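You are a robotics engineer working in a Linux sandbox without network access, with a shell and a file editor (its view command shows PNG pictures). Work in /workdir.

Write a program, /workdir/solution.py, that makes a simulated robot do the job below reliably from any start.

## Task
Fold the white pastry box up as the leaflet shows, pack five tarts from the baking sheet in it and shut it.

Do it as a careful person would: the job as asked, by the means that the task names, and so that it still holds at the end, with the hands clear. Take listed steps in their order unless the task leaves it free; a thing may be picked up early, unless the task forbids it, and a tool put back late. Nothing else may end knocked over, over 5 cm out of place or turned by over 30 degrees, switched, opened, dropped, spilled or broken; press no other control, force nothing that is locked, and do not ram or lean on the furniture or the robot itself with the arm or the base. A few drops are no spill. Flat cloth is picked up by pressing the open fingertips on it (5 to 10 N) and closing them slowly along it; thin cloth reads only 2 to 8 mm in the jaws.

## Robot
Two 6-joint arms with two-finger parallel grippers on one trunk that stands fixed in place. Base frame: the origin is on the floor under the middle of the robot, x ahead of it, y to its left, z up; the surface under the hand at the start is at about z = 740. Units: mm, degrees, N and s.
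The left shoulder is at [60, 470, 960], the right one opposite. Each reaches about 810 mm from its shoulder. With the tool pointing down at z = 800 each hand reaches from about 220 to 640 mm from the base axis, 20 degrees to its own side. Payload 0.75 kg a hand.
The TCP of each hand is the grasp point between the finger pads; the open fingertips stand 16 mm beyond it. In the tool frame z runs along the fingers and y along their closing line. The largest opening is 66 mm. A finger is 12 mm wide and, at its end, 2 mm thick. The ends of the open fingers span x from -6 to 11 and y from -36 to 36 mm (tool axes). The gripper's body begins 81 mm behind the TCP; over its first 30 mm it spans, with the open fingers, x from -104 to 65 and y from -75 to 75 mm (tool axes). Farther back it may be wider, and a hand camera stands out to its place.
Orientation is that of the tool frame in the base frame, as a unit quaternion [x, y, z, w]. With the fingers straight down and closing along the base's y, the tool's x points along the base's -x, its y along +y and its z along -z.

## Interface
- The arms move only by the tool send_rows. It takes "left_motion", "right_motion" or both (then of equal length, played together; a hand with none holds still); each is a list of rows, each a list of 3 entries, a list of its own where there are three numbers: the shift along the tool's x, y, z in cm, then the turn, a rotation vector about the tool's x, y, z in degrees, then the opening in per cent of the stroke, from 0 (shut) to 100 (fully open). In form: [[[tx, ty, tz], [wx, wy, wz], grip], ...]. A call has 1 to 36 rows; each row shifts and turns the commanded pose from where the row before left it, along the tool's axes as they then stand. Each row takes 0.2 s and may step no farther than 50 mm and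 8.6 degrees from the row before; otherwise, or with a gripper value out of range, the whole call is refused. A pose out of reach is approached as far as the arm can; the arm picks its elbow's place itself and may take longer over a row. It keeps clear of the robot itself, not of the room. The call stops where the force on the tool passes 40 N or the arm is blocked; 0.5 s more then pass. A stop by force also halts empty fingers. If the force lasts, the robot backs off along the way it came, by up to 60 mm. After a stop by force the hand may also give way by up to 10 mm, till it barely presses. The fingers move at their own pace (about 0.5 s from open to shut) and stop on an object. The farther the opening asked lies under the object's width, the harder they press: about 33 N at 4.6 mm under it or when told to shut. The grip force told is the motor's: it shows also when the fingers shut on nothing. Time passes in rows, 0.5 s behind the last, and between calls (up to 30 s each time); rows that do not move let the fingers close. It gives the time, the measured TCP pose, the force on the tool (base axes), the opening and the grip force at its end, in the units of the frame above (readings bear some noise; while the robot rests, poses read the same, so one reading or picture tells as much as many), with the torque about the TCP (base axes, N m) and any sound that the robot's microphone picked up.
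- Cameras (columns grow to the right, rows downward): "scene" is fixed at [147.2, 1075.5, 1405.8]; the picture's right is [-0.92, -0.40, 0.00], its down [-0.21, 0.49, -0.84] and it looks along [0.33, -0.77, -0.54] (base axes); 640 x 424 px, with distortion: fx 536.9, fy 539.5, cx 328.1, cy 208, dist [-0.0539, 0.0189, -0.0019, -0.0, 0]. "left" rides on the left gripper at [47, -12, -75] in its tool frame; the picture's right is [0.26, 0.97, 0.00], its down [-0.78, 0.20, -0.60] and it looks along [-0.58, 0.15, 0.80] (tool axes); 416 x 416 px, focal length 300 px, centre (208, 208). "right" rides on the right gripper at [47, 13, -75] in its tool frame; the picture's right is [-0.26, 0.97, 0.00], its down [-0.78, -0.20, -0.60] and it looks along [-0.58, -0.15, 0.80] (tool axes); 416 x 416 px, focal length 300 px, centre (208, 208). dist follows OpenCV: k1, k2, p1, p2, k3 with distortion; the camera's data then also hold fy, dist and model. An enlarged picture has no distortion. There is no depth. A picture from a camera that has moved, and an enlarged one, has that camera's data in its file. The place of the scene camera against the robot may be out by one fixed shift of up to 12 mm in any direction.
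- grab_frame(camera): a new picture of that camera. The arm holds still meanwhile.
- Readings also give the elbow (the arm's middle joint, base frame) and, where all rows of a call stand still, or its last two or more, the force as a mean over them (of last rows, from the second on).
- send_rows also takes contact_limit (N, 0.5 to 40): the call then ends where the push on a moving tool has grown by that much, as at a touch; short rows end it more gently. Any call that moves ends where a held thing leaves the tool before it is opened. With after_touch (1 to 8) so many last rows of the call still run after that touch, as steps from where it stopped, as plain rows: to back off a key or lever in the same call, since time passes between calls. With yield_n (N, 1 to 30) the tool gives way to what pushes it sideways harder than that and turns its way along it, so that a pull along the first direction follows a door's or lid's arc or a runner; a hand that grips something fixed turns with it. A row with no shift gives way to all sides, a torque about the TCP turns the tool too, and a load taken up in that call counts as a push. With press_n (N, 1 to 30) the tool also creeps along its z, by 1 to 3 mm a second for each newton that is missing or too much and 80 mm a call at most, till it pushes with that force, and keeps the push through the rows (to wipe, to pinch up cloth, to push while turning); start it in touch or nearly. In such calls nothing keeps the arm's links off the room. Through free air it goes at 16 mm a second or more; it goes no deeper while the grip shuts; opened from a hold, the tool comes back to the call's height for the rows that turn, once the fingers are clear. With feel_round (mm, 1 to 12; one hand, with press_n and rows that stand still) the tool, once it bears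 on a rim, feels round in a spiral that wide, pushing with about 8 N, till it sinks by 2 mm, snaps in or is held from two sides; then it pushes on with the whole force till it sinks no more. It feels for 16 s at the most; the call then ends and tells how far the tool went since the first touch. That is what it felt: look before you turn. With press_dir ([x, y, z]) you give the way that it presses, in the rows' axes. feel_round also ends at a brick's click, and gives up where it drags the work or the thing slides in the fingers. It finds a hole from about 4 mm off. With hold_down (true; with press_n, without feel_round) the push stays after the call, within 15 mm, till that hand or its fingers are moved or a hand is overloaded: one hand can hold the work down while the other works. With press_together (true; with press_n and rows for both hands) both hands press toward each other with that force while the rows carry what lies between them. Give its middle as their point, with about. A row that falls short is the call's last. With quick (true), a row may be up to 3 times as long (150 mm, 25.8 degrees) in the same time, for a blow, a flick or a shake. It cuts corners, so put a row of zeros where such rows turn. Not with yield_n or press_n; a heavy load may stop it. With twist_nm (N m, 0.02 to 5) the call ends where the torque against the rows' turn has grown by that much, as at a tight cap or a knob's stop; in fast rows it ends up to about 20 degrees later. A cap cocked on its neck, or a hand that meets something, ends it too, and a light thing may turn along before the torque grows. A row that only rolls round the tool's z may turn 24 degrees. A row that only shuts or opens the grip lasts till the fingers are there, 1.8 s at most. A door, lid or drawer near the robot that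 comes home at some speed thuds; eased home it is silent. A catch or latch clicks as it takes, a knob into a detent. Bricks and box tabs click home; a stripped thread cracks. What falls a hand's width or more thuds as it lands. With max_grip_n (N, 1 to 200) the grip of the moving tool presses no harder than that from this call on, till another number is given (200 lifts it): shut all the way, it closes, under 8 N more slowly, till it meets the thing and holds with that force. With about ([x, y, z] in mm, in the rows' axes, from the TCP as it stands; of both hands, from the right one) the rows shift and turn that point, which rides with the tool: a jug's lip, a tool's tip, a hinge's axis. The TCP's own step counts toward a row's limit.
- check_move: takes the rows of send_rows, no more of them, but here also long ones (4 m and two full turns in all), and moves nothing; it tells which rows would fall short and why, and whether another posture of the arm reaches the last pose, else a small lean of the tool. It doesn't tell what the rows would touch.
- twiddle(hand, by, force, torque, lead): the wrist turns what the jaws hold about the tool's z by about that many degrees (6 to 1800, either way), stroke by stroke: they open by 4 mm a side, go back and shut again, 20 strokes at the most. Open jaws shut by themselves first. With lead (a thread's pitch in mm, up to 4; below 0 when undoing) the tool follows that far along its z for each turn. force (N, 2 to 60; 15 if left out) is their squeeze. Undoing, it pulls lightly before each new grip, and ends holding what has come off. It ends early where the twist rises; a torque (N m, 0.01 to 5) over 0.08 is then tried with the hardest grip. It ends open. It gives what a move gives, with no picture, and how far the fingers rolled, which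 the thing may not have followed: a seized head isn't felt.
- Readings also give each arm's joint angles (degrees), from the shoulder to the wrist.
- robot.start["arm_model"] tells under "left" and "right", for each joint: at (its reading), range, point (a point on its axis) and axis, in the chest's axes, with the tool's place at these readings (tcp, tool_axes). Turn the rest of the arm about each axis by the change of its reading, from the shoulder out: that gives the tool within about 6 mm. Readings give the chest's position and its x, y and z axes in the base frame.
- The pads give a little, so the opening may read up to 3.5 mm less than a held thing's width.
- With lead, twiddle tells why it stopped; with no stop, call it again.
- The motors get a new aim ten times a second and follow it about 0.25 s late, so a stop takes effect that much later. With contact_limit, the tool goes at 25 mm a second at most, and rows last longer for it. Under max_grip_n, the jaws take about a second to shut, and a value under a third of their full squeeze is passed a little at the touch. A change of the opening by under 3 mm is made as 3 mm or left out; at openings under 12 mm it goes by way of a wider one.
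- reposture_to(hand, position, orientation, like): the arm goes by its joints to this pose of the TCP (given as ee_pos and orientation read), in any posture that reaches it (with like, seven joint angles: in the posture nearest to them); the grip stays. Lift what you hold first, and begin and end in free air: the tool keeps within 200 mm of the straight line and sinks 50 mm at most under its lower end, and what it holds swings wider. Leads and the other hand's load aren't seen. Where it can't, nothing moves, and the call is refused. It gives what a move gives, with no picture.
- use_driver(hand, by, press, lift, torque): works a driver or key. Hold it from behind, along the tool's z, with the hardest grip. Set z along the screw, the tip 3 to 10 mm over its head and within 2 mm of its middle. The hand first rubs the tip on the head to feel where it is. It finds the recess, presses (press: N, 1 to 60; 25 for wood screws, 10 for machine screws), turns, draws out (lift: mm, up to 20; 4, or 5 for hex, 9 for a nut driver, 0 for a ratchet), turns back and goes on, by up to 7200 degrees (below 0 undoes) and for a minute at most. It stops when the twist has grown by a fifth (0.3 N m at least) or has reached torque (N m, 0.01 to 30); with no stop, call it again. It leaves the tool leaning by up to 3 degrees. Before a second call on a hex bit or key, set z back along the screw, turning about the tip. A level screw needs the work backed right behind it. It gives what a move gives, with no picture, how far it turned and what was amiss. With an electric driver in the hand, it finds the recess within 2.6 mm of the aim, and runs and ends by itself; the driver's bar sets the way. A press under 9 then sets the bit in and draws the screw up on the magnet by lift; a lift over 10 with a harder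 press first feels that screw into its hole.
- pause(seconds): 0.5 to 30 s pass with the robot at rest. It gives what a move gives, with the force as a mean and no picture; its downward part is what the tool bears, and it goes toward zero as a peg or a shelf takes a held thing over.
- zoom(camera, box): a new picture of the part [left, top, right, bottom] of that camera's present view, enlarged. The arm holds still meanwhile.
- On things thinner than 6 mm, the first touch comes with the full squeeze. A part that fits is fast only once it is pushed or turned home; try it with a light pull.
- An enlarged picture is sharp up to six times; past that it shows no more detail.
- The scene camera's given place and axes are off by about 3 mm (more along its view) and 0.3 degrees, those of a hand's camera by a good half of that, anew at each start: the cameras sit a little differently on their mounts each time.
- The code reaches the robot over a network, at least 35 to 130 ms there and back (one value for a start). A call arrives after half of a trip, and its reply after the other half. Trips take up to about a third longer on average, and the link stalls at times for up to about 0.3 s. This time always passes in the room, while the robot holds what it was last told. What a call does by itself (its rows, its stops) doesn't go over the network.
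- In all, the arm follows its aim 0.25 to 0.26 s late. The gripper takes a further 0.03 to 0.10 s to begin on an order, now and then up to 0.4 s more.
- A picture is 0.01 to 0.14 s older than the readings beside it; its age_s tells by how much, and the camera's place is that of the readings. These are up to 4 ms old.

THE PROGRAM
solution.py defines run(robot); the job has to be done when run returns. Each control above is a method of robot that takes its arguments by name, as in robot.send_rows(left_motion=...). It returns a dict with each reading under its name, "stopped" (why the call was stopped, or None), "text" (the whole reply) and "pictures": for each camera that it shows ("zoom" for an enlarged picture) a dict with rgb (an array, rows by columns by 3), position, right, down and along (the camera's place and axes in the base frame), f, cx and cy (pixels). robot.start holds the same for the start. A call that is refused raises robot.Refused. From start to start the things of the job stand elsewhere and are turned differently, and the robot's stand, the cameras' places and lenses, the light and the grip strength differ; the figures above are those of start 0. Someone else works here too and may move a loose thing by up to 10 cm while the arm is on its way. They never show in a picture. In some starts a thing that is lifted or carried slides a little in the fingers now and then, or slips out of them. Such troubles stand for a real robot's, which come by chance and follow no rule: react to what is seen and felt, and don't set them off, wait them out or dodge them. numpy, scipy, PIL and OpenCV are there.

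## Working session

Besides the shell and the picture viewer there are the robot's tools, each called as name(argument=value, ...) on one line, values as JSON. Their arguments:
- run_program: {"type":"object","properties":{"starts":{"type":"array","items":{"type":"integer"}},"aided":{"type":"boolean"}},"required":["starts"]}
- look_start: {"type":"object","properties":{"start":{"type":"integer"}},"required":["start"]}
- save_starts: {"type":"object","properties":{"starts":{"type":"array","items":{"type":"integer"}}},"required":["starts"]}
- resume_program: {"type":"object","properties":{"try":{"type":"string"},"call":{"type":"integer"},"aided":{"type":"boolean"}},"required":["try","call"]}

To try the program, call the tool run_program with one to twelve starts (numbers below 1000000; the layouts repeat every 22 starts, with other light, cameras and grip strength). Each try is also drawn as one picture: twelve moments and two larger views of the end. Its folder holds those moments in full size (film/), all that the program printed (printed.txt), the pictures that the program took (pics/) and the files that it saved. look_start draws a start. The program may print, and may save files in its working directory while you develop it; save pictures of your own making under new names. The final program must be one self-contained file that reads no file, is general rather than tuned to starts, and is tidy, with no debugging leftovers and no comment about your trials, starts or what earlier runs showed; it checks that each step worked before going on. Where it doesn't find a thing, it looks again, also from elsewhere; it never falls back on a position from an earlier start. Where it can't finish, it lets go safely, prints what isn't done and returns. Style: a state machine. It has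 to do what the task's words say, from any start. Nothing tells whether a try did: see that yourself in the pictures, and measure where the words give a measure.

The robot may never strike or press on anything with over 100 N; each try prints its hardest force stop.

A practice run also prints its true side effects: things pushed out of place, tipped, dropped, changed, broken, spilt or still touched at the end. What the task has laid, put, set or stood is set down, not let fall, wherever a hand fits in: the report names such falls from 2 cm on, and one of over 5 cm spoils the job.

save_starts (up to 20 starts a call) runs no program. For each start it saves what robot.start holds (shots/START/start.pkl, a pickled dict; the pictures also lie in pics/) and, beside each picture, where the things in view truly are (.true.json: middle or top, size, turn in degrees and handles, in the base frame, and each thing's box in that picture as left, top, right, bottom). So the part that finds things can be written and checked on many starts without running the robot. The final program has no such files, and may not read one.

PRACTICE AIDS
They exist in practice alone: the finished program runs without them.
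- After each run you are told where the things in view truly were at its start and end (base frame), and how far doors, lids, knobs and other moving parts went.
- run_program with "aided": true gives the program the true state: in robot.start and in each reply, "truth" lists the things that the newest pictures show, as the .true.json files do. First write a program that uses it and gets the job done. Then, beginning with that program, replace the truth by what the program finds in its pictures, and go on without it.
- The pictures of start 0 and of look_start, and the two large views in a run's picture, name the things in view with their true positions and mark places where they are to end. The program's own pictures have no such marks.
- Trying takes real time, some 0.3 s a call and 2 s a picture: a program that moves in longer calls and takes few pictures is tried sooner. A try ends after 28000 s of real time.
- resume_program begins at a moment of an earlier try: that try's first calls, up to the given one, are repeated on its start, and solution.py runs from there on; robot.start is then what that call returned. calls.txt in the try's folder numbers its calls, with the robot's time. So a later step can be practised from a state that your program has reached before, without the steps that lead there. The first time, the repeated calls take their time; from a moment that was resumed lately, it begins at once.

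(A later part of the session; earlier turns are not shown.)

```bash
cd /workdir; ls; ls dev | head -100; cmp solution.py dev/solution_074.py && echo same; wc -l src/*.py
```

```text
__pycache__
dev
pics
runs
shots
solution.py
src
src_063
src_065
src_067
src_070
src_071
src_074
start0
a1.py
a2.py
a3.py
a4.py
a5.py
a6.py
a7.py
b.sh
cal1.pkl
calib.py
col.py
d1.py
d2.py
d3.py
d4.py
d5.py
dry.py
e0.py
e1.py
e10.py
e11.py
e12.py
e13.py
e14.py
e15.py
e16.py
e17.py
e18.py
e19.py
e2.py
e20.py
e21.py
e22.py
e23.py
e24.py
e25.py
e26.py
e27.py
e28.py
e29.py
e3.py
e4.py
e5.py
e6.py
e7.py
e70.py
e71.py
e8.py
e9.py
ed.py
eq.py
fb.py
final.sh
fold.py
ft.py
geo.py
h.py
k0.py
l.py
lay.pkl
lay.py
lay2.py
lay3.py
leaf.png
m0.png
m1.png
m1.py
mont.py
off.py
old_flap.py
old_moves.py
old_shut.py
pk.py
reg.py
reg2.py
reg3.py
reg3s.py
rim.py
s.py
share.pkl
share.py
sheet.py
solution_071.py
solution_074.py
solution_074_verified.py
stitch.py
sv.py
t1.py
tele.py
tl.py
top.png
top.py
top2.py
top3.py
top_raw.png
tp.py
v.png
v0.py
where.py
same
  246 src/a_geometry.py
  440 src/b_vision.py
  212 src/c_rig.py
  502 src/d_hands.py
  136 src/e_tarts.py
  289 src/f_job.py
 1825 total
```

```bash
cd /workdir; cat src/f_job.py
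```

```text
# ---------------------------------------------------------------- the job

# where the box is brought: x, y, heading, and whether it is to rest on its back wall
WORK_PLACE, FRONT_PLACE = (385, 30, 0, False), (435, 18, 0, False)
WING_PLACE, PACK_PLACE = (275, 10, 0, True), (370, -100, 90, False)
PARKING = np.array([465.0, -298.0, TABLE])
# the tool's yaw, lean and the lean's bearing, then the place looked at in the box frame and its distance
CALIBRATION = {'left': [(-20, 0, 0, 0, 0, 300), (20, 20, 180, -40, 40, 220), (-60, 10, -60, 120, -40, 230),
                        (-100, 15, -100, 0, -60, 230), (30, 20, -90, -20, -20, 250), (0, 0, 0, 0, -60, 170)],
               'right': [(75, 25, 70, 0, -40, 380), (30, 30, 70, 60, -80, 260), (120, 25, 70, -30, -60, 280),
                         (75, 15, 70, -30, -110, 260)]}
SIDES, WINGS = {'left': 'sideL', 'right': 'sideR'}, {'left': 'wingL', 'right': 'wingR'}
EAR_PAIRS = [{'left': 'earFL', 'right': 'earBR'}, {'left': 'earBL', 'right': 'earFR'}]


class Job(Packer):
    """The state machine.

    A state tells whether its goal shows as reached. If not, it makes one attempt, looks at the outcome and is
    entered again.
    """
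    # state: what it is to bring about, and how often it may be entered
    STATES = {
        'calibrate': ('finding the box', 4),
        'clear': ('moving the baking sheet aside', 6),
        'place': ('sliding the blank between the hands', 12),
        'sides': ('raising the sides', 14),
        'ears': ('turning in the ears', 7),
        'front': ('raising the front wall', 9),
        'roll': ('rolling the inner wall into its slots', 6),
        'back': ('raising the back wall', 7),
        'wings': ("folding the lid's wings", 18),
        'flap': ("folding the lid's flap", 7),
        'pack': ('packing five tarts', 16),
        'shut': ('shutting the lid', 6),
        'make_room': ("pushing the box off the baking sheet's place", 5),
        'put_back': ('putting the baking sheet back', 6),
    }

    def __init__(self, robot):
        super().__init__(robot)
        self.calibrated = self.seated = self.lost = False
        self.to_do, self.home = list(self.STATES), None

    def run(self):
        while self.to_do:
            if not any(self.enter(self.to_do[0]) for _ in range(self.STATES[self.to_do[0]][1])):
                print('Not done:', '; '.join(self.STATES[state][0] for state in self.to_do))
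                break
            self.to_do.pop(0)
        self.withdraw()

    def enter(self, state):
        try:
            if self.lost:
                self.recover()
            return getattr(self, state)()
        except (Trouble, self.robot.Refused) as trouble:
            print(f'While {self.STATES[state][0]}: {trouble}')
            self.lost = True

    def let_go(self):
        self.holding = None
        place, self.taken_from = self.taken_from, None
        if place is not None and self.holds_tart():
            self.lower(place)
        self.play({hand: [(arm.goal, np.zeros(6), min(FULL_GAP, arm.gap + 22))] * 2 for hand, arm in self.arms.items()},
                  max_grip_n=NO_LIMIT)

    def recover(self):
        """Let go of everything and find the box again."""
        self.let_go()
        self.rise()
        if self.calibrated:
            if max(self.belief.angles) < 15:
                self.find_flat_box()
            self.inspect()
        self.lost = False

    def withdraw(self):
        try:
            self.let_go()
            self.rise()
            for hand in HANDS:
                self.aside(hand)
        except (Trouble, self.robot.Refused) as trouble:
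            print(f'While withdrawing: {trouble}')

    def stands(self, name, least):
        return self.belief.sure(name) and self.belief.angle(name) >= least

    def lies_at(self, x, y, heading, on_back, mm=16):
        turned = wrapped(bearing(self.box[:2, 0]) - heading)
        return np.linalg.norm(self.box[:2, 3] - (x, y)) < mm and abs(turned) < mm / 3 and self.belief.on_back == on_back

    def find_flat_box(self):
        for camera in ('scene', 'left', 'right'):
            shot = self.view(camera)
            place, share = find_blank(shot[0], self.belief.camera_pose(*shot))
            if share > 0.2:
                self.belief.expect_box(*place, 8, 3)
                if self.belief.survey([shot]):
                    return
        raise Trouble('the blank is not in sight')

    def calibrate(self):
        """Find the blank, and learn each arm's errors from several views of it."""
        if self.calibrated:
            return True
        self.swing('right', pose((330, -250, 980), tool(20)))
        self.swing('left', pose((280, 330, 1000), tool(-20)))
        self.find_flat_box()
        for hand, views in CALIBRATION.items():
            seen = 0
            for yaw, lean, toward, u, v, distance in views:
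                target = apply(self.box, (u, v, 0))
                self.move(hand, self.viewpoint(hand, tool(yaw, lean, toward), target, distance), mm=42)
                if not self.look(hand):
                    self.find_flat_box()
                    seen -= not self.look(hand)
                seen += 1
            self.aside(hand)
            if seen < 3:
                raise Trouble(f'the {hand} camera does not make out the blank')
        self.calibrated = True

    def sheet_lies_at(self, goal):
        off = to_twist(inv(goal) @ self.sheet)
        return np.linalg.norm(off[:2]) < 13 and abs(np.degrees(off[5])) < 6

    def clear(self):
        """The sheet lies where the box has to be folded: slide it aside, with its long side pointing ahead."""
        tarts = self.see_sheet()
        if not self.sheet_moved:
            self.home = self.sheet
        goal = pose(PARKING, rz(90 if self.sheet[1, 0] > 0 else -90))
        if self.sheet_lies_at(goal):
            return True
        self.slide_sheet(tarts, [pose((self.sheet[:3, 3] + PARKING) / 2, self.sheet[:3, :3]), goal])

    def bring(self, place):
        if self.stands('sideR', 80):
            self.carry(*place)
        else:
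            self.slide_box(*place[:2])
        self.inspect()

    def place(self):
        return self.lies_at(*WORK_PLACE) or self.bring(WORK_PLACE)

    def sides(self):
        for hand, name in SIDES.items():
            if not self.stands(name, 80):
                if not self.lies_at(*WORK_PLACE, 26):
                    return self.bring(WORK_PLACE)
                if self.stands(name, 19):
                    for ear in ('earF', 'earB'):
                        self.belief.expect_angle(ear + name[-1], -25, 17)
                    self.push_over(hand, name, -10, 45, 131, 156, (2, 6, 6, 12), 6.5)
                else:
                    self.lift_edge(hand, name, -10, 45, 131)
                return self.inspect()
        return True

    def ears(self):
        for pair in EAR_PAIRS:
            if not all(self.stands(name, 76) for name in pair.values()):
                if not self.lies_at(*WORK_PLACE, 30):
                    return self.bring(WORK_PLACE)
                self.turn_ears(pair)
                return self.inspect()
        return True

    def front(self):
        if self.stands('front', 30):
            return True
        if not self.lies_at(*FRONT_PLACE):
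            return self.bring(FRONT_PLACE)
        self.raise_front()
        self.inspect()

    def roll(self):
        if self.seated:
            return True
        if not self.lies_at(*FRONT_PLACE, 30):
            return self.bring(FRONT_PLACE)
        if self.locked:
            self.seat_front()
            self.seated = True
        else:
            self.roll_front()
            self.inspect()

    def back(self):
        if self.stands('back', 30):
            return True
        if not self.lies_at(*PACK_PLACE):
            return self.bring(PACK_PLACE)
        self.raise_lid()
        self.inspect()

    def wings(self):
        """Tip the box back, so that the table bears the lid, and fold the wings there.

        A wing that lies low shows plainly against the table, one that is pushed upright may hardly show.
        """
        for hand, name in WINGS.items():
            if self.belief.angle(name) < 85:
                if not self.lies_at(*WING_PLACE, 22):
                    return self.bring(WING_PLACE)
                if self.stands(name, 22):
                    self.push_over(hand, name, 185, 36.7, 92, 168, (2, 8.5, 9, 13), 3 if self.stands(name, 70) else 0.6)
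                else:
                    self.lift_edge(hand, name, 185, 36.7, 120)
                return self.inspect()
        return True

    def flap(self):
        if self.stands('flap', 30):
            return True
        if not self.lies_at(*PACK_PLACE, 24):
            return self.bring(PACK_PLACE)
        self.fold_flap()
        self.inspect()

    def pack(self):
        """Look into the tray, then move one tart: first one that lies amiss in it, else one from outside."""
        self.aside('left')
        shot = self.look_down(self.box[:2, 3], 330)
        self.belief.doubt_box(4, 2)
        if not self.belief.survey([shot]):
            raise Trouble('the box has moved')
        if not self.lies_at(*PACK_PLACE, 30):
            return self.bring(PACK_PLACE)
        inside = [tart for tart in self.tarts_in(shot, self.box[:2, 3]) if in_tray(self.box, tart)]
        places = apply(self.box, SLOTS * (1, 1, 0))[:, :2]
        apart = np.linalg.norm(places[:, None] - np.reshape(inside, (1, -1, 2)), axis=2)
        amiss = [tart for tart, off in zip(inside, apart.T) if off.min() >= 9]
        camera = self.belief.camera_pose(*shot)
        free = np.array([slot for slot, place, off in zip(SLOTS, places, apart)
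                         if (off >= 9).all() and (amiss or not pastry_near(shot[0], camera, place))])
        if not len(free) or len(inside) >= 5 and all(in_tray(self.box, tart, 33) for tart in amiss):
            return True
        tarts = inside if amiss else self.find_loose_tarts()
        tart = amiss[0] if amiss else min(tarts, key=lambda tart: tart[1])
        if self.pick(tart, [other for other in tarts if other is not tart], free[0, 2] + bearing(self.box[:2, 0])):
            self.lower(touch(self.box, np.r_[free[0, :2], TART_GRIP - self.box[2, 3]], tool(free[0, 2])).place)

    def find_loose_tarts(self):
        for target in (self.sheet[:2, 3], (520, -170), (330, -260), (560, -300), (520, -40)):
            tarts = [tart for tart in self.tarts_in(self.look_down(np.asarray(target, float)), target)
                     if not in_tray(self.box, tart)]
            if tarts:
                return tarts
        raise Trouble('no tart is in sight')

    def shut(self):
        """The shut lid shows little against the walls, an open one shows plainly."""
        back, lid = self.belief.angle('back'), self.belief.angle('lid')
        if back >= 80 and back + lid >= 173:
            return True
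        if back + lid >= 158:
            self.travel({'right': self.on_top(130).place}, 38)
            self.press_lid()
        elif not self.lies_at(*PACK_PLACE, 34):
            return self.bring(PACK_PLACE)
        elif self.belief.sure('lid'):
            self.shut_lid()
        self.inspect()

    def make_room(self):
        edge = apply(self.home, [(*SHEET * (a, b), 0) for a in (1, -1) for b in (1, -1)])[:, 1].max()
        short = edge + 25 - apply(self.box, [(-76, v, 0) for v in (-101, 101)])[:, 1].min()
        if short < 12:
            return True
        self.push_box(short)
        self.inspect()

    def put_back(self):
        tarts = self.see_sheet()
        if self.sheet_lies_at(self.home):
            return True
        self.slide_sheet(tarts, [pose((self.sheet[:3, 3] + self.home[:3, 3]) / 2, self.home[:3, :3]), self.home])


def run(robot):
    Job(robot).run()
```

```bash
cd /workdir; cat src/d_hands.py
```

```text
# ---------------------------------------------------------------- what the hands can do

FINGER = (FULL_GAP + TIP_THICKNESS) / 2
DOUBLE_WALL = ('front', 'top', 'inner')
OUTLOOKS = [{'left': tool(-24, 12, -24), 'right': tool(100, 20, 90)},
            {'left': tool(-70, 22, -70), 'right': tool(40, 25, 40)}]


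def span(first, last, step):
    """Even steps of at most this size from the first value (left out) to the last."""
    return np.linspace(first, last, int(abs(last - first) / step) + 2)[1:]


def touch(frame, point, turn, push=(0, 0, 0), opening=None, offset=0.0):
    """A stop with the fingertips, or the one at this offset along the closing line, on a point of the frame."""
    tip = np.array([TIP_X, offset, TIP_Z])
    return Stop(frame @ pose(point - turn @ tip, turn), opening, frame[:3, :3] @ push, tip)


def reaching(hand, point, yaw=0, least=0):
    """The tool's turn that leans away from the shoulder just enough to reach a point near the table."""
    way = point[:2] - (60, 470 * SIGN[hand])
    return tool(yaw, max(least, np.degrees(np.arcsin(np.clip((np.linalg.norm(way) - 550) / 216, 0, 1)))), bearing(way))


def crease_frame(box, name, along=0.0):
    """A frame on a crease of the floor: x runs along the crease, y outward and z up."""
    axis = AXES[INDEX[name]]
    return box @ from_axes(PIVOTS[INDEX[name]] + along * np.abs(axis), axis, np.cross((0, 0, 1), axis), (0, 0, 1))


def polar(angle, radial, tangential=0.0):
    """In a crease's frame: so far along a panel that stands at this angle, and so far toward its inner face."""
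    return np.r_[0, radial * unit(angle) + tangential * unit(angle + 90)]


class Hands(Rig):
    """Moves of both hands at the box."""

    def __init__(self, robot):
        super().__init__(robot)
        self.holding, self.locked = None, False

    @property
    def box(self):
        return self.belief.box_pose()

    def way_out(self, hand, mm=90):
        """Ease off, draw the fingers out, go up to this height over the table, then away from the other hand."""
        place = self.bound_for(hand)
        clear = pose((0, 0, 6)) @ place
        height = max(0, TABLE + mm - clear[2, 3])
        drawn = clear @ pose((0, 0, -min(height, 60)))
        up = pose((0, 0, clear[2, 3] + height - drawn[2, 3])) @ drawn
        return [place, clear, drawn, up, pose((0, SIGN[hand] * np.clip(130 - SIGN[hand] * up[1, 3], 0, 90), 0)) @ up]

    def rise(self):
        self.holding = None
        mm = 225 if self.belief.angle('back') > 25 else 125
        self.play({hand: self.plan(hand, self.way_out(hand, mm), tolerance=np.inf) for hand in HANDS})

    def focus(self):
        """The part of the box that matters at this stage of the folding."""
        if self.belief.on_back:
            return 130, 0, 0
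        if self.belief.angle('back') > 25:
            return (0, 0, 20) if self.belief.angle('lid') > 45 else (60, 0, 60)
        return (80, 0, 0) if self.belief.angle('inner') > 80 else (0, 0, 0)

    def inspect(self):
        """Stand back and look with all cameras, and from elsewhere too if something stays in doubt."""
        self.rise()
        target, shots = apply(self.box, self.focus()), []
        for turns in OUTLOOKS:
            self.approach({hand: self.viewpoint(hand, turns[hand], target, 330) for hand in HANDS}, FULL_GAP)
            self.rejoin()
            shots += [self.view('left'), self.view('right'), self.close_up(target, 260)]
            found = self.belief.search(shots)
            if found and all(map(self.belief.sure, PANELS)):
                return
        if not found:
            raise Trouble('the box is not in sight')

    def grasp(self, name, tip, way, flip=1, off=0.0, opening=None, **angles):
        """A stop with the fingers on both faces of a panel, pointing along it to a place given in the flat blank."""
        folded = np.array([angles.get(other, self.belief.angle(other)) for other in PANELS])
        z, y = np.r_[unit(way), 0], np.array([0, 0, flip])
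        turn = np.array([np.cross(y, z), y, z]).T
        return touch(self.box @ panel_frames(folded)[INDEX[name]], np.r_[tip, 0] - off * z, turn, opening=opening)

    def hold(self, hand, spot, press, turn):
        """Pin the floor to the table with the shut fingers."""
        def at(w, push=0):
            return touch(pose(apply(self.box, (*spot, 0))), (0, 0, w), turn, (0, 0, -push))
        self.approach({hand: at(110).place}, 0)
        self.move(hand, at(12))
        self.settle(hand)
        self.move(hand, at(3), at(3, press), mm=5)
        self.holding = hand

    def work(self, hand, stops, mm=5, **options):
        """Move one hand through these stops while the holding hand leans against its push."""
        plans = {hand: self.plan(hand, stops, mm)}
        if self.holding:
            arm, place = self.arms[self.holding], self.bound_for(self.holding)
            plans[self.holding] = [(arm.goal, Stop(place, push=np.r_[-0.65 * wrench[:2], arm.wrench[2]]).wrench, 0)
                                   for _, wrench, _ in plans[hand]]
        self.play(plans, **options)

    def drag(self, spots, goal, press=9):
        """Press the fingertips on these spots of the card and slide the box to the goal pose."""
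        def at(hand, frame, w, force=(0, 0, 0), beyond=np.zeros(3)):
            point = apply(frame, (*spots[hand], w)) + beyond
            return touch(np.eye(4), point, reaching(hand, point, least=18 * (len(spots) - 1)), force, 0)
        box, down = self.box, np.array([0, 0, -press])
        ways = {hand: apply(goal, (*spot, 0)) - apply(box, (*spot, 0)) for hand, spot in spots.items()}
        push = {hand: down + 0.3 * press * way / (np.linalg.norm(way) + 1) for hand, way in ways.items()}
        self.approach({hand: at(hand, box, 100).place for hand in spots}, 0)
        self.together({hand: [at(hand, box, 14)] for hand in spots})
        self.together({hand: [at(hand, box, 2.5), at(hand, box, 2.5, down)] for hand in spots}, 5)
        frames = [box] + between(box, goal, 10 if len(spots) == 1 else 5, 2)
        self.together({hand: [at(hand, frame, 2.5, push[hand]) for frame in frames] for hand in spots}, 15)
        beyond = dict.fromkeys(spots, np.zeros(3))
        for _ in range(3):
            lag = {hand: (apply(goal, (*spot, 0)) - self.tip(hand)) * (1, 1, 0) for hand, spot in spots.items()}
            self.probe(f'dragged {[l.round() for l in lag.values()]}')
            if max(map(np.linalg.norm, lag.values())) < 4:
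                break
            beyond = {hand: np.clip(beyond[hand] + lag[hand], -25, 25) for hand in spots}
            self.together({hand: [at(hand, goal, 2.5, push[hand], beyond[hand])] for hand in spots}, 5)
        self.together({hand: [at(hand, goal, 2.5, down), at(hand, goal, 14)] for hand in spots}, 8)
        self.belief.expect_box(*goal[:2, 3], bearing(goal[:2, 0]), 8, 4 if len(spots) > 1 else 12)

    def aside(self, hand):
        self.travel({hand: pose((300, 270 * SIGN[hand], 970), tool(-30 * SIGN[hand]))})

    def slide_box(self, x, y):
        """Slide the box toward a place with its lid pointing ahead: from afar with one hand, else with both."""
        here, heading, raised = self.box[:3, 3], bearing(self.box[:2, 0]), self.belief.angle('sideL') > 30
        if np.hypot(here[0] - x, here[1] - y) > 70 or abs(heading) < 3:
            self.aside('right')
            self.drag({'left': (0, 0) if raised else (30, 0)}, pose((x, y, here[2]), rz(heading)))
        else:
            spots = {'left': (0, 55 if raised else 121), 'right': (0, -121)}
            self.drag(spots, pose((x, y, here[2]), rz(-heading / 7)))

    def poke(self, hand, frame, turn, finger, way):
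        """Lift a panel by the friction of one open fingertip on its edge, along a way of places, forces, openings."""
        def at(point, force=(0, 0, 0), opening=FULL_GAP):
            return touch(frame, np.array(point, float), turn, force, opening, finger * opening / 2)
        length, push = way[0][0][1], way[0][1][1]
        if np.linalg.norm(self.bound_for(hand)[:3, 3] - at((0, length, 0)).place[:3, 3]) > 50:
            self.approach({hand: at((0, length + 5, 100)).place}, FULL_GAP)
        self.move(hand, at((0, length + 5, 10)))
        self.settle(hand)
        self.move(hand, at((0, length + 5, -1)), at((0, length + 5, -1), (0, 0, -4)), mm=4)
        self.work(hand, [at((0, length, -1), (0, push, w)) for w in np.r_[-4:1.6:0.5]]
                  + [at((0, length, w), (0, push, 1.5)) for w in range(3)])
        stops = [at(*step) for step in way[1:]]
        self.work(hand, stops, 9)
        self.probe('poked')

    def pin(self, hand, frame, inside):
        """Have the other hand pin the blank down so far inside a crease."""
        self.aside(hand)
        self.hold(OTHER[hand], apply(inv(self.box) @ frame, (0, -inside, 0))[:2], 16, tool(0, 28, 75 * SIGN[hand]))

    def lift_edge(self, hand, name, along, length, inside):
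        """Break a crease by lifting its panel's edge. The panel springs back, but leaves room for a finger."""
        sign, frame = SIGN[hand], crease_frame(self.box, name, along)
        share = np.interp(self.belief.angle(name), (4, 16), (1, 0.7))
        way = [(polar(a, length, -1),
                (0, share * np.interp(a, (25, 60), (-14, -9)), np.interp(a, (0, 25, 50), (1.5, 2, 0))))
               for a in np.r_[0, 5:19:3, 22:58:5]]
        self.pin(hand, frame, inside)
        self.belief.expect_angle(name, 26, 14)
        self.poke(hand, frame, tool(90 - 90 * sign, 9, -90), sign,
                  way + [(polar(57, length + 6), (0, 0, 0)), (polar(47, length + 18), (0, 0, 0))])

    def push_over(self, hand, name, along, length, inside, last, forces, dwell):
        """Get a fingertip behind a slightly raised panel, push it over to the last angle and keep it there a while."""
        sign, frame, radius, first = SIGN[hand], crease_frame(self.box, name, along), length - 11, 23

        def at(point, force=(0, 0, 0)):
            return touch(frame, np.array(point, float), tool(90 - 90 * sign, 50, -90), force, FULL_GAP, sign * FINGER)
        self.pin(hand, frame, inside)
        self.travel({hand: at((0, length + 35, 90)).place}, FULL_GAP)
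        self.move(hand, at((0, length + 21, 30)), at((0, length + 15, 7)))
        self.settle(hand)
        self.work(hand, [at((0, length + 15, 5)), at((0, length - 5, 5))], 12)
        self.belief.expect_angle(name, 87, 24)
        over = [at(polar(a, radius, -4), polar(a, 0, np.interp(a, (first, 58, 130, last), forces)))
                for a in span(first, last, 7)]
        back = [at(polar(a, radius, -4)) for a in span(last - 8, 78, 10)]
        self.work(hand, over + over[-1:] * round(dwell / ROW_TIME) + back, 6)
        self.work(hand, [at(polar(78, radius, -4) + (0, 28, w)) for w in (12, 47)], 10)
        self.probe('over')

    def turn_ears(self, ears):
        """Pinch two ears at opposite corners; each hand turns its ear in while the other steadies the box."""
        def at(hand, angle, back=0, opening=None):
            end, side = 1 if 'B' in ears[hand] else -1, SIGN[hand]
            return self.grasp(ears[hand], (106 * end, 126.5 * side), (12 * end - 90) * side, -end * side, back, opening,
                              **{ears[hand]: angle})
        angles = {hand: self.belief.angle(ears[hand]) for hand in HANDS}
        self.travel({hand: at(hand, angles[hand], 95).place for hand in HANDS}, 28)
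        self.together({hand: [at(hand, angles[hand], 24)] for hand in HANDS})
        self.settle(*HANDS, mm=2.5)
        self.together({hand: [at(hand, angles[hand])] for hand in HANDS}, 10)
        self.grip(HANDS, 0)
        self.probe('pinched')
        for hand, back in zip(HANDS, (72, 94)):
            self.move(hand, *[at(hand, a) for a in span(angles[hand], 158, 7.8)], degrees=8)
            self.wait(5)
            self.probe(ears[hand])
            self.move(hand, *[at(hand, a) for a in span(158, back, 7.8)], degrees=8)
            self.belief.expect_angle(ears[hand], 70, 24)
        self.move('left', *[at('left', a) for a in span(72, 94, 7.8)], degrees=8)
        self.grip(HANDS, 24)
        self.together({hand: [at(hand, 94, 70)] for hand in HANDS}, 20)

    def raise_front(self):
        """Lift the front's free edge twice: a little to break its crease, then till the wall stands upright."""
        def edge(a, below=0):
            bend = np.interp(a, (0, 12, 25, 45), (0, 9, 12, 6))
            return polar(a, 45) + polar(a + bend, 7) + polar(a + 1.9 * bend, 42.8, -1) - (0, 0, below)
        self.aside('left')
        self.hold('right', (14, -18), 12, tool(-90, 28, 100))
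        frame, turn = crease_frame(self.box, 'front', 15), tool(180, 9, -90)
        self.poke('left', frame, turn, -1, [(edge(a), (0, -9.5, 0)) for a in np.r_[0:23:1.5]]
                  + [(edge(a), (0, -a / 2.5, 0)) for a in (18, 14, 10)] + [((0, 100, 14), (0, 0, 0))])
        self.poke('left', frame, turn, -1,
                  [(edge(a, np.interp(a, (0, 3, 50, 85), (0, 5, 8, 16))),
                    (0, -np.interp(a, (25, 50), (6.5, 4)), np.interp(a, (25, 40), (1.5, 0))),
                    np.interp(a, (30, 70), (FULL_GAP, 24))) for a in np.r_[0, 4:28:2.5, 29:90:4]])
        self.wait(3)
        self.probe('up')
        self.work('left', [touch(frame, point, turn, (0, 0, 0), 24, -12)
                           for point in (edge(70, 14), edge(50, 10), edge(45) + (0, 10, 10))], 12)
        self.belief.expect_angle('front', 35, 20)

    def expect_angles(self, names, angles, spreads):
        for expectation in zip(names, angles, spreads):
            self.belief.expect_angle(*expectation)

    def roll_front(self):
        """Push the inner wall over with one fingertip, then squeeze it against the other till its tabs click."""
        frame, slant = crease_frame(self.box, 'front', 26), ry(10) @ tool(180)

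        def at(front, top, inner, way=0, push=0, off=0):
            point = polar(front, 45) + polar(front + top, 7) + polar(front + top + inner, 32, -1.5 - off)
            lean = np.interp(front + top + inner, (50, 90, 135, 160, 180), (12, 30, 20, 10, 0))
            opening = 46 if front + top + inner < 205 else min(46, 10 - point[1])
            return touch(frame, point, rx(-lean) @ slant, polar(way, push), opening, opening / 2 + 1.2)

        def astride(front, radius, lean, push=0, off=0):
            return touch(frame, polar(front, radius, -2.7 - off), rx(-lean) @ slant, polar(180, push), 38, -20.2)
        start, *bent = map(self.belief.angle, DOUBLE_WALL)
        downward = [(70, 13), (90, 13), (98, 24), (98, 36), (98, 47)]
        if sum(bent) < 60:
            first = at(start, 0, 0, off=20)
            ways = [([at(a, 0, 0, a + 90, 3.5, off=3) for a in span(start, 88, 5)], 12),
                    ([at(90, *step) for step in ((6, 5, 200, 3.5), (11, 9, 220, 6), (20, 13, 232, 8),
                                                 (32, 13, 243, 8), (50, 13, 256, 6))], 3)]
        else:
            first, downward = astride(start, 47, 32, off=4), downward[2:]
            ways = [([astride(a, 37, 32, 4) for a in span(start, 90, 5)] + [astride(90, 34, 0, 3)], 5)]
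        self.aside('left')
        self.hold('right', (35, -10), 14, tool(-120, 26, 105))
        self.travel({'left': pose((0, 0, 60)) @ first.place}, first.opening)
        self.move('left', first)
        self.expect_angles(DOUBLE_WALL, (50, *bent), (20, 20, 20))
        self.heard = ''
        for way in ways:
            self.work('left', *way)
        self.probe('upright')
        self.holding, push = None, 5
        self.move('right', *self.way_out('right'))
        self.expect_angles(DOUBLE_WALL, (50, 55, 58), (10, 3.9, 3.9))
        for top, inner in downward:
            push = np.clip(push + 0.6 * (self.tip('left') - apply(self.bound_for('left'), TIP))[2], 0, 18)
            self.move('left', at(90, top, inner, 270, push), mm=3)
        self.grip(['left'], 0, 4)
        self.probe('squeezed')
        for squeeze in (13, 14, 12) * 4:
            try:
                self.push_tabs_home(frame, squeeze)
            except Trouble as trouble:
                print(f'While pushing the tabs home: {trouble}')
            if 'click' in self.heard:
                break
        self.grip(['left'], 26, 2, max_grip_n=NO_LIMIT)
        if 'click' not in self.heard:
            self.move('left', *[at(90, *step, off=2) for step in ((98, 47), (98, 24), (70, 13), (32, 13))], mm=6)
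            raise Trouble('the tabs did not click')
        self.expect_angles(DOUBLE_WALL, (90, 86, 94), (2, 2, 2))
        self.locked = True
        self.move('left', touch(frame, np.array([0, -3.5, 70]), tool(180)), mm=15)

    def push_tabs_home(self, frame, squeeze):
        """Pinch both front walls low down and slide the fingers down on them."""
        def at(w, push=0):
            return touch(frame, np.array([0, -7, w]), tool(180), (0, 0, -push))
        self.grip(['left'], 26, 2, max_grip_n=NO_LIMIT)
        self.move('left', at(8), mm=3)
        self.settle('left', mm=1)
        self.grip(['left'], 0, 6)
        self.grip(['left'], 0, 3, max_grip_n=squeeze)
        self.move('left', at(6, 2 * squeeze + 2))
        self.wait(1)
        self.move('left', at(8))

    def seat_front(self):
        """Press on top of the double wall, so that its tabs go all the way into their slots."""
        def at(w, push=0):
            return touch(self.box, np.array([-69, 0, w]), tool(30), (0, 0, -push), 0)
        self.aside('left')
        self.travel({'right': at(110).place}, 0)
        self.move('right', at(56))
        self.settle('right')
        self.move('right', at(46), at(46, 20), mm=5)
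        self.wait(3)
        self.probe('seated')
        self.move('right', at(46), at(110))

    def carry(self, x, y, heading, on_back):
        """Take the box by its right wall, slide it to this place and leave it on its floor or on its back wall."""
        box, goal, wall = self.box, pose((x, y, TABLE + HALF_CARD), rz(heading)), self.belief.angle('sideR')
        first, last = self.belief.angle('floor'), self.belief.angle('back') * on_back
        turn, low = ry(-(first + last) / 2) @ tool(0, 90 - wall, 90), min(first, last)

        def at(frame, tilt, height=27):
            point = np.array([0, -99 - height * unit(wall)[0], height])
            return touch(frame @ panel_frames(tilt * np.eye(len(PANELS))[0])[0], point, turn)
        self.aside('left')
        self.approach({'right': at(box, first, 110).place}, 30)
        self.move('right', at(box, first, 55))
        self.settle('right')
        self.move('right', at(box, first), mm=10)
        self.grip(['right'], 0, 2)
        self.probe('gripped')
        self.move('right', *[at(box, tilt) for tilt in span(first, low, 4)],
                  *[at(frame, low) for frame in between(box, goal, 14, 4)],
                  *[at(goal, tilt) for tilt in span(low, last, 4)])
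        self.settle('right')
        self.probe('carried')
        self.grip(['right'], 30)
        self.move('right', at(goal, last, 110))
        self.belief.expect_box(x, y, heading, 5, 3)
        self.belief.expect_rest(on_back)

    def pinch_front(self):
        """Take the tray by its double wall. Gives the pose of that grasp."""
        def at(w):
            return touch(self.box, np.array([-70.5, 35, w]), tool(-90))
        self.approach({'right': at(110).place}, 34)
        self.move('right', at(56))
        self.settle('right')
        self.move('right', at(18), mm=10)
        self.grip(['right'], 0, 2)
        return at(18).place

    def expect_lid(self, *angles):
        self.expect_angles(('back', 'lid', 'flap'), angles, (4.2, 4.2, 7))

    def raise_lid(self):
        """Tip the tray to get a finger under the lid's end, then swing lid and back wall up together."""
        frame, reach, last = crease_frame(self.box, 'back', -30), 205, 106

        def at(point, force=(0, 0, 0)):
            return touch(frame, np.array(point, float), tool(0, 50, -90), force, FULL_GAP, FINGER)
        self.approach({'left': at((0, reach + 70, 90)).place}, FULL_GAP)
        self.move('left', at((0, reach + 50, 9)))
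        grasp = self.pinch_front()
        self.move('right', self.tipped(7) @ grasp, degrees=2)
        self.probe('tipped')
        self.move('left', at((0, reach - 18, 9)), mm=15)
        self.move('right', Stop(grasp, push=(0, 0, -7)), degrees=2)
        self.holding = 'right'
        self.probe('scooped')
        self.expect_lid(44, 6)
        self.work('left', [at(polar(a, reach - 18, -2), polar(a, 0, 1.5)) for a in span(3, last, 4)], 20)
        self.probe('raised')
        self.wait(5)
        self.work('left', [at(polar(a, reach - 18, -2)) for a in span(last, 40, 6)] + [at(polar(40, reach + 40))], 25)
        self.holding = None
        self.move('right', grasp)
        self.grip(['right'], 34)

    def tipped(self, degrees):
        """The move that tips the tray forward over its front edge."""
        edge = self.box @ pose((-75.5, 0, -HALF_CARD))
        return edge @ pose(turn=ry(-degrees)) @ inv(edge)

    def fold_flap(self):
        """Pinch the flap in the air and turn it about its crease while the other hand holds the tray."""
        def at(back, lid, flap, off=0, opening=None):
            return self.grasp('flap', (266, 10), 194, -1, off, opening, back=back, lid=lid, flap=flap)
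        now = np.array([self.belief.angle(name) for name in ('back', 'lid', 'flap')])
        folded, rest = np.array([22, 10, 95]), np.array([42, 12, 45])
        self.approach({'left': at(*now, 70).place}, FULL_GAP)
        grasp = self.pinch_front()
        self.move('right', Stop(grasp, push=(0, 0, -7)))
        self.move('left', at(*now), mm=15)
        self.grip(['left'], 0, 2)
        self.probe('pinched')
        self.expect_lid(44, 6, 45)
        self.move('left', *[at(*step) for step in np.r_[np.linspace(now, folded, 20), np.linspace(folded, rest, 12)]])
        self.grip(['left'], FULL_GAP)
        self.move('left', at(*rest, 60))
        self.move('right', grasp)
        self.grip(['right'], 34)

    def shut_lid(self):
        """Bring the lid down from behind, squeeze the flap in between both hands and press the lid home."""
        frame = crease_frame(self.box, 'back')

        def on_lid(back, lid, push=0, off=0):
            point = polar(back, 45.5) + polar(lid, 85, -1.5 - off)
            lean = np.interp(lid, (55, 110, 150), (70, 66, 58))
            return touch(frame, point, tool(90, lean, -90), polar(lid + 90, push), 50)

        def behind(y, z, push=0):
            return touch(frame, np.array([0, y, z]), tool(90, 40, -90), (0, -push, 0), 50)

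        def in_front(y, z, opening=0):
            return touch(frame, np.array([0, y, z]), tool(0, 45, 90), opening=opening)

        def astride(lid, flap, push=0, above=0):
            point = polar(90, 45.5) + polar(lid, 137.5) + polar(lid + flap, 24, -1.5) + (0, 0, above)
            lean = lid - 90 - np.degrees(np.arccos((24 * unit(flap)[1] + 2) / 38))
            return touch(frame, point, tool(0, lean, 90), (0, push, -1.5 * (not above)), 38, -19)

        def flap_felt():
            left, right = (apply(inv(frame) @ self.at(hand), TIP - (0, y, 0)) for hand, y in zip(HANDS, (0, 19)))
            beyond_lid = np.hypot(left[1] - right[1] - 5.3, right[2] - 45.5) - 141
            return np.degrees(np.arccos(np.clip(beyond_lid / 24, -1, 1)))
        back, flap = self.belief.angle('back'), min(self.belief.angle('flap'), 46)
        lid = back + self.belief.angle('lid')
        first = on_lid(back, lid, off=18)
        ready = pose(70 * frame[:3, 1]) @ first.place
        self.approach({'left': pose((0, 0, 120)) @ ready, 'right': in_front(-170, 110).place}, 50)
        self.together({'left': [ready, first], 'right': [in_front(-162, 36)]})
        self.settle(*HANDS)
        self.move('right', in_front(-151, 36), mm=4)
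        self.probe('behind')
        self.expect_lid(52, 52, 40)
        upright, self.holding = (lid, max(108, lid + 12)), 'right'
        self.work('left', [on_lid(np.interp(a, upright, (back, 88)), a, np.interp(a, upright, (0, 2.5)))
                           for a in span(lid, 152, 4)], 10)
        self.probe('lowered')
        self.holding = None
        self.together({'left': [on_lid(88, 152, 2)],
                       'right': [in_front(-152, 36), in_front(-185, 40), in_front(-195, 115, 38)]}, 15)
        self.move('right', astride(157, flap, above=35))
        self.settle('right')
        self.probe('above')
        self.move('right', astride(157, flap + 4), mm=6)
        self.probe('astride')
        self.move('left', on_lid(88, 152, off=14), behind(30, 85), behind(22, 33), mm=15)
        self.settle('left')
        self.move('left', behind(4, 33), mm=5)
        self.probe('backed')
        way, push = span(flap + 4, 100, 5), 2.3
        for _ in range(4):
            self.together({'left': [behind(4, 33, push)], 'right': [astride(157, a, push) for a in way]}, 9)
            self.probe(f'flap {flap_felt():.0f} push {push:.1f}')
            if flap_felt() > 94:
                break
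            way, push = [100], push + 0.1 * (101 - flap_felt())
        self.move('right', astride(164, 100, push), astride(171, 100, push), mm=4)
        self.probe(f'in {flap_felt():.0f}')
        self.together({'left': [behind(4, 33), behind(14, 33)], 'right': [astride(171, 96), self.on_top(64)]}, 6)
        self.probe('eased')
        self.press_lid()

    def on_top(self, height, push=0):
        frame = crease_frame(self.box, 'back')
        return touch(frame, np.array([0, -105, height]), tool(0, -14, 90), (0, 0, -push), 38, 19)

    def press_lid(self):
        """Press the lid down till it lies level with the walls, and let its crease settle there."""
        self.move('right', self.on_top(64))
        self.move('right', self.on_top(51.5, 3.5), mm=3)
        self.probe('home')
        self.wait(4)
        self.move('right', self.on_top(51.5), self.on_top(70), mm=5)
        self.expect_lid(87, 91, 87)

    def push_box(self, mm):
        """Push the shut box back by its front wall with two fingertips."""
        box = self.box

        def at(u, w, push=0):
            return touch(box, np.array([u, 0, w]), tool(0, 42, 0), (push, 0, 0), FULL_GAP)
        self.aside('left')
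        self.approach({'right': at(-100, 110).place}, FULL_GAP)
        self.move('right', at(-95, 24))
        self.move('right', at(-80, 24), at(mm - 80, 24, 1), at(mm - 100, 26), mm=12)
        self.belief.expect_box(*apply(box, (mm, 0, 0))[:2], bearing(box[:2, 0]), 10, 6)
```

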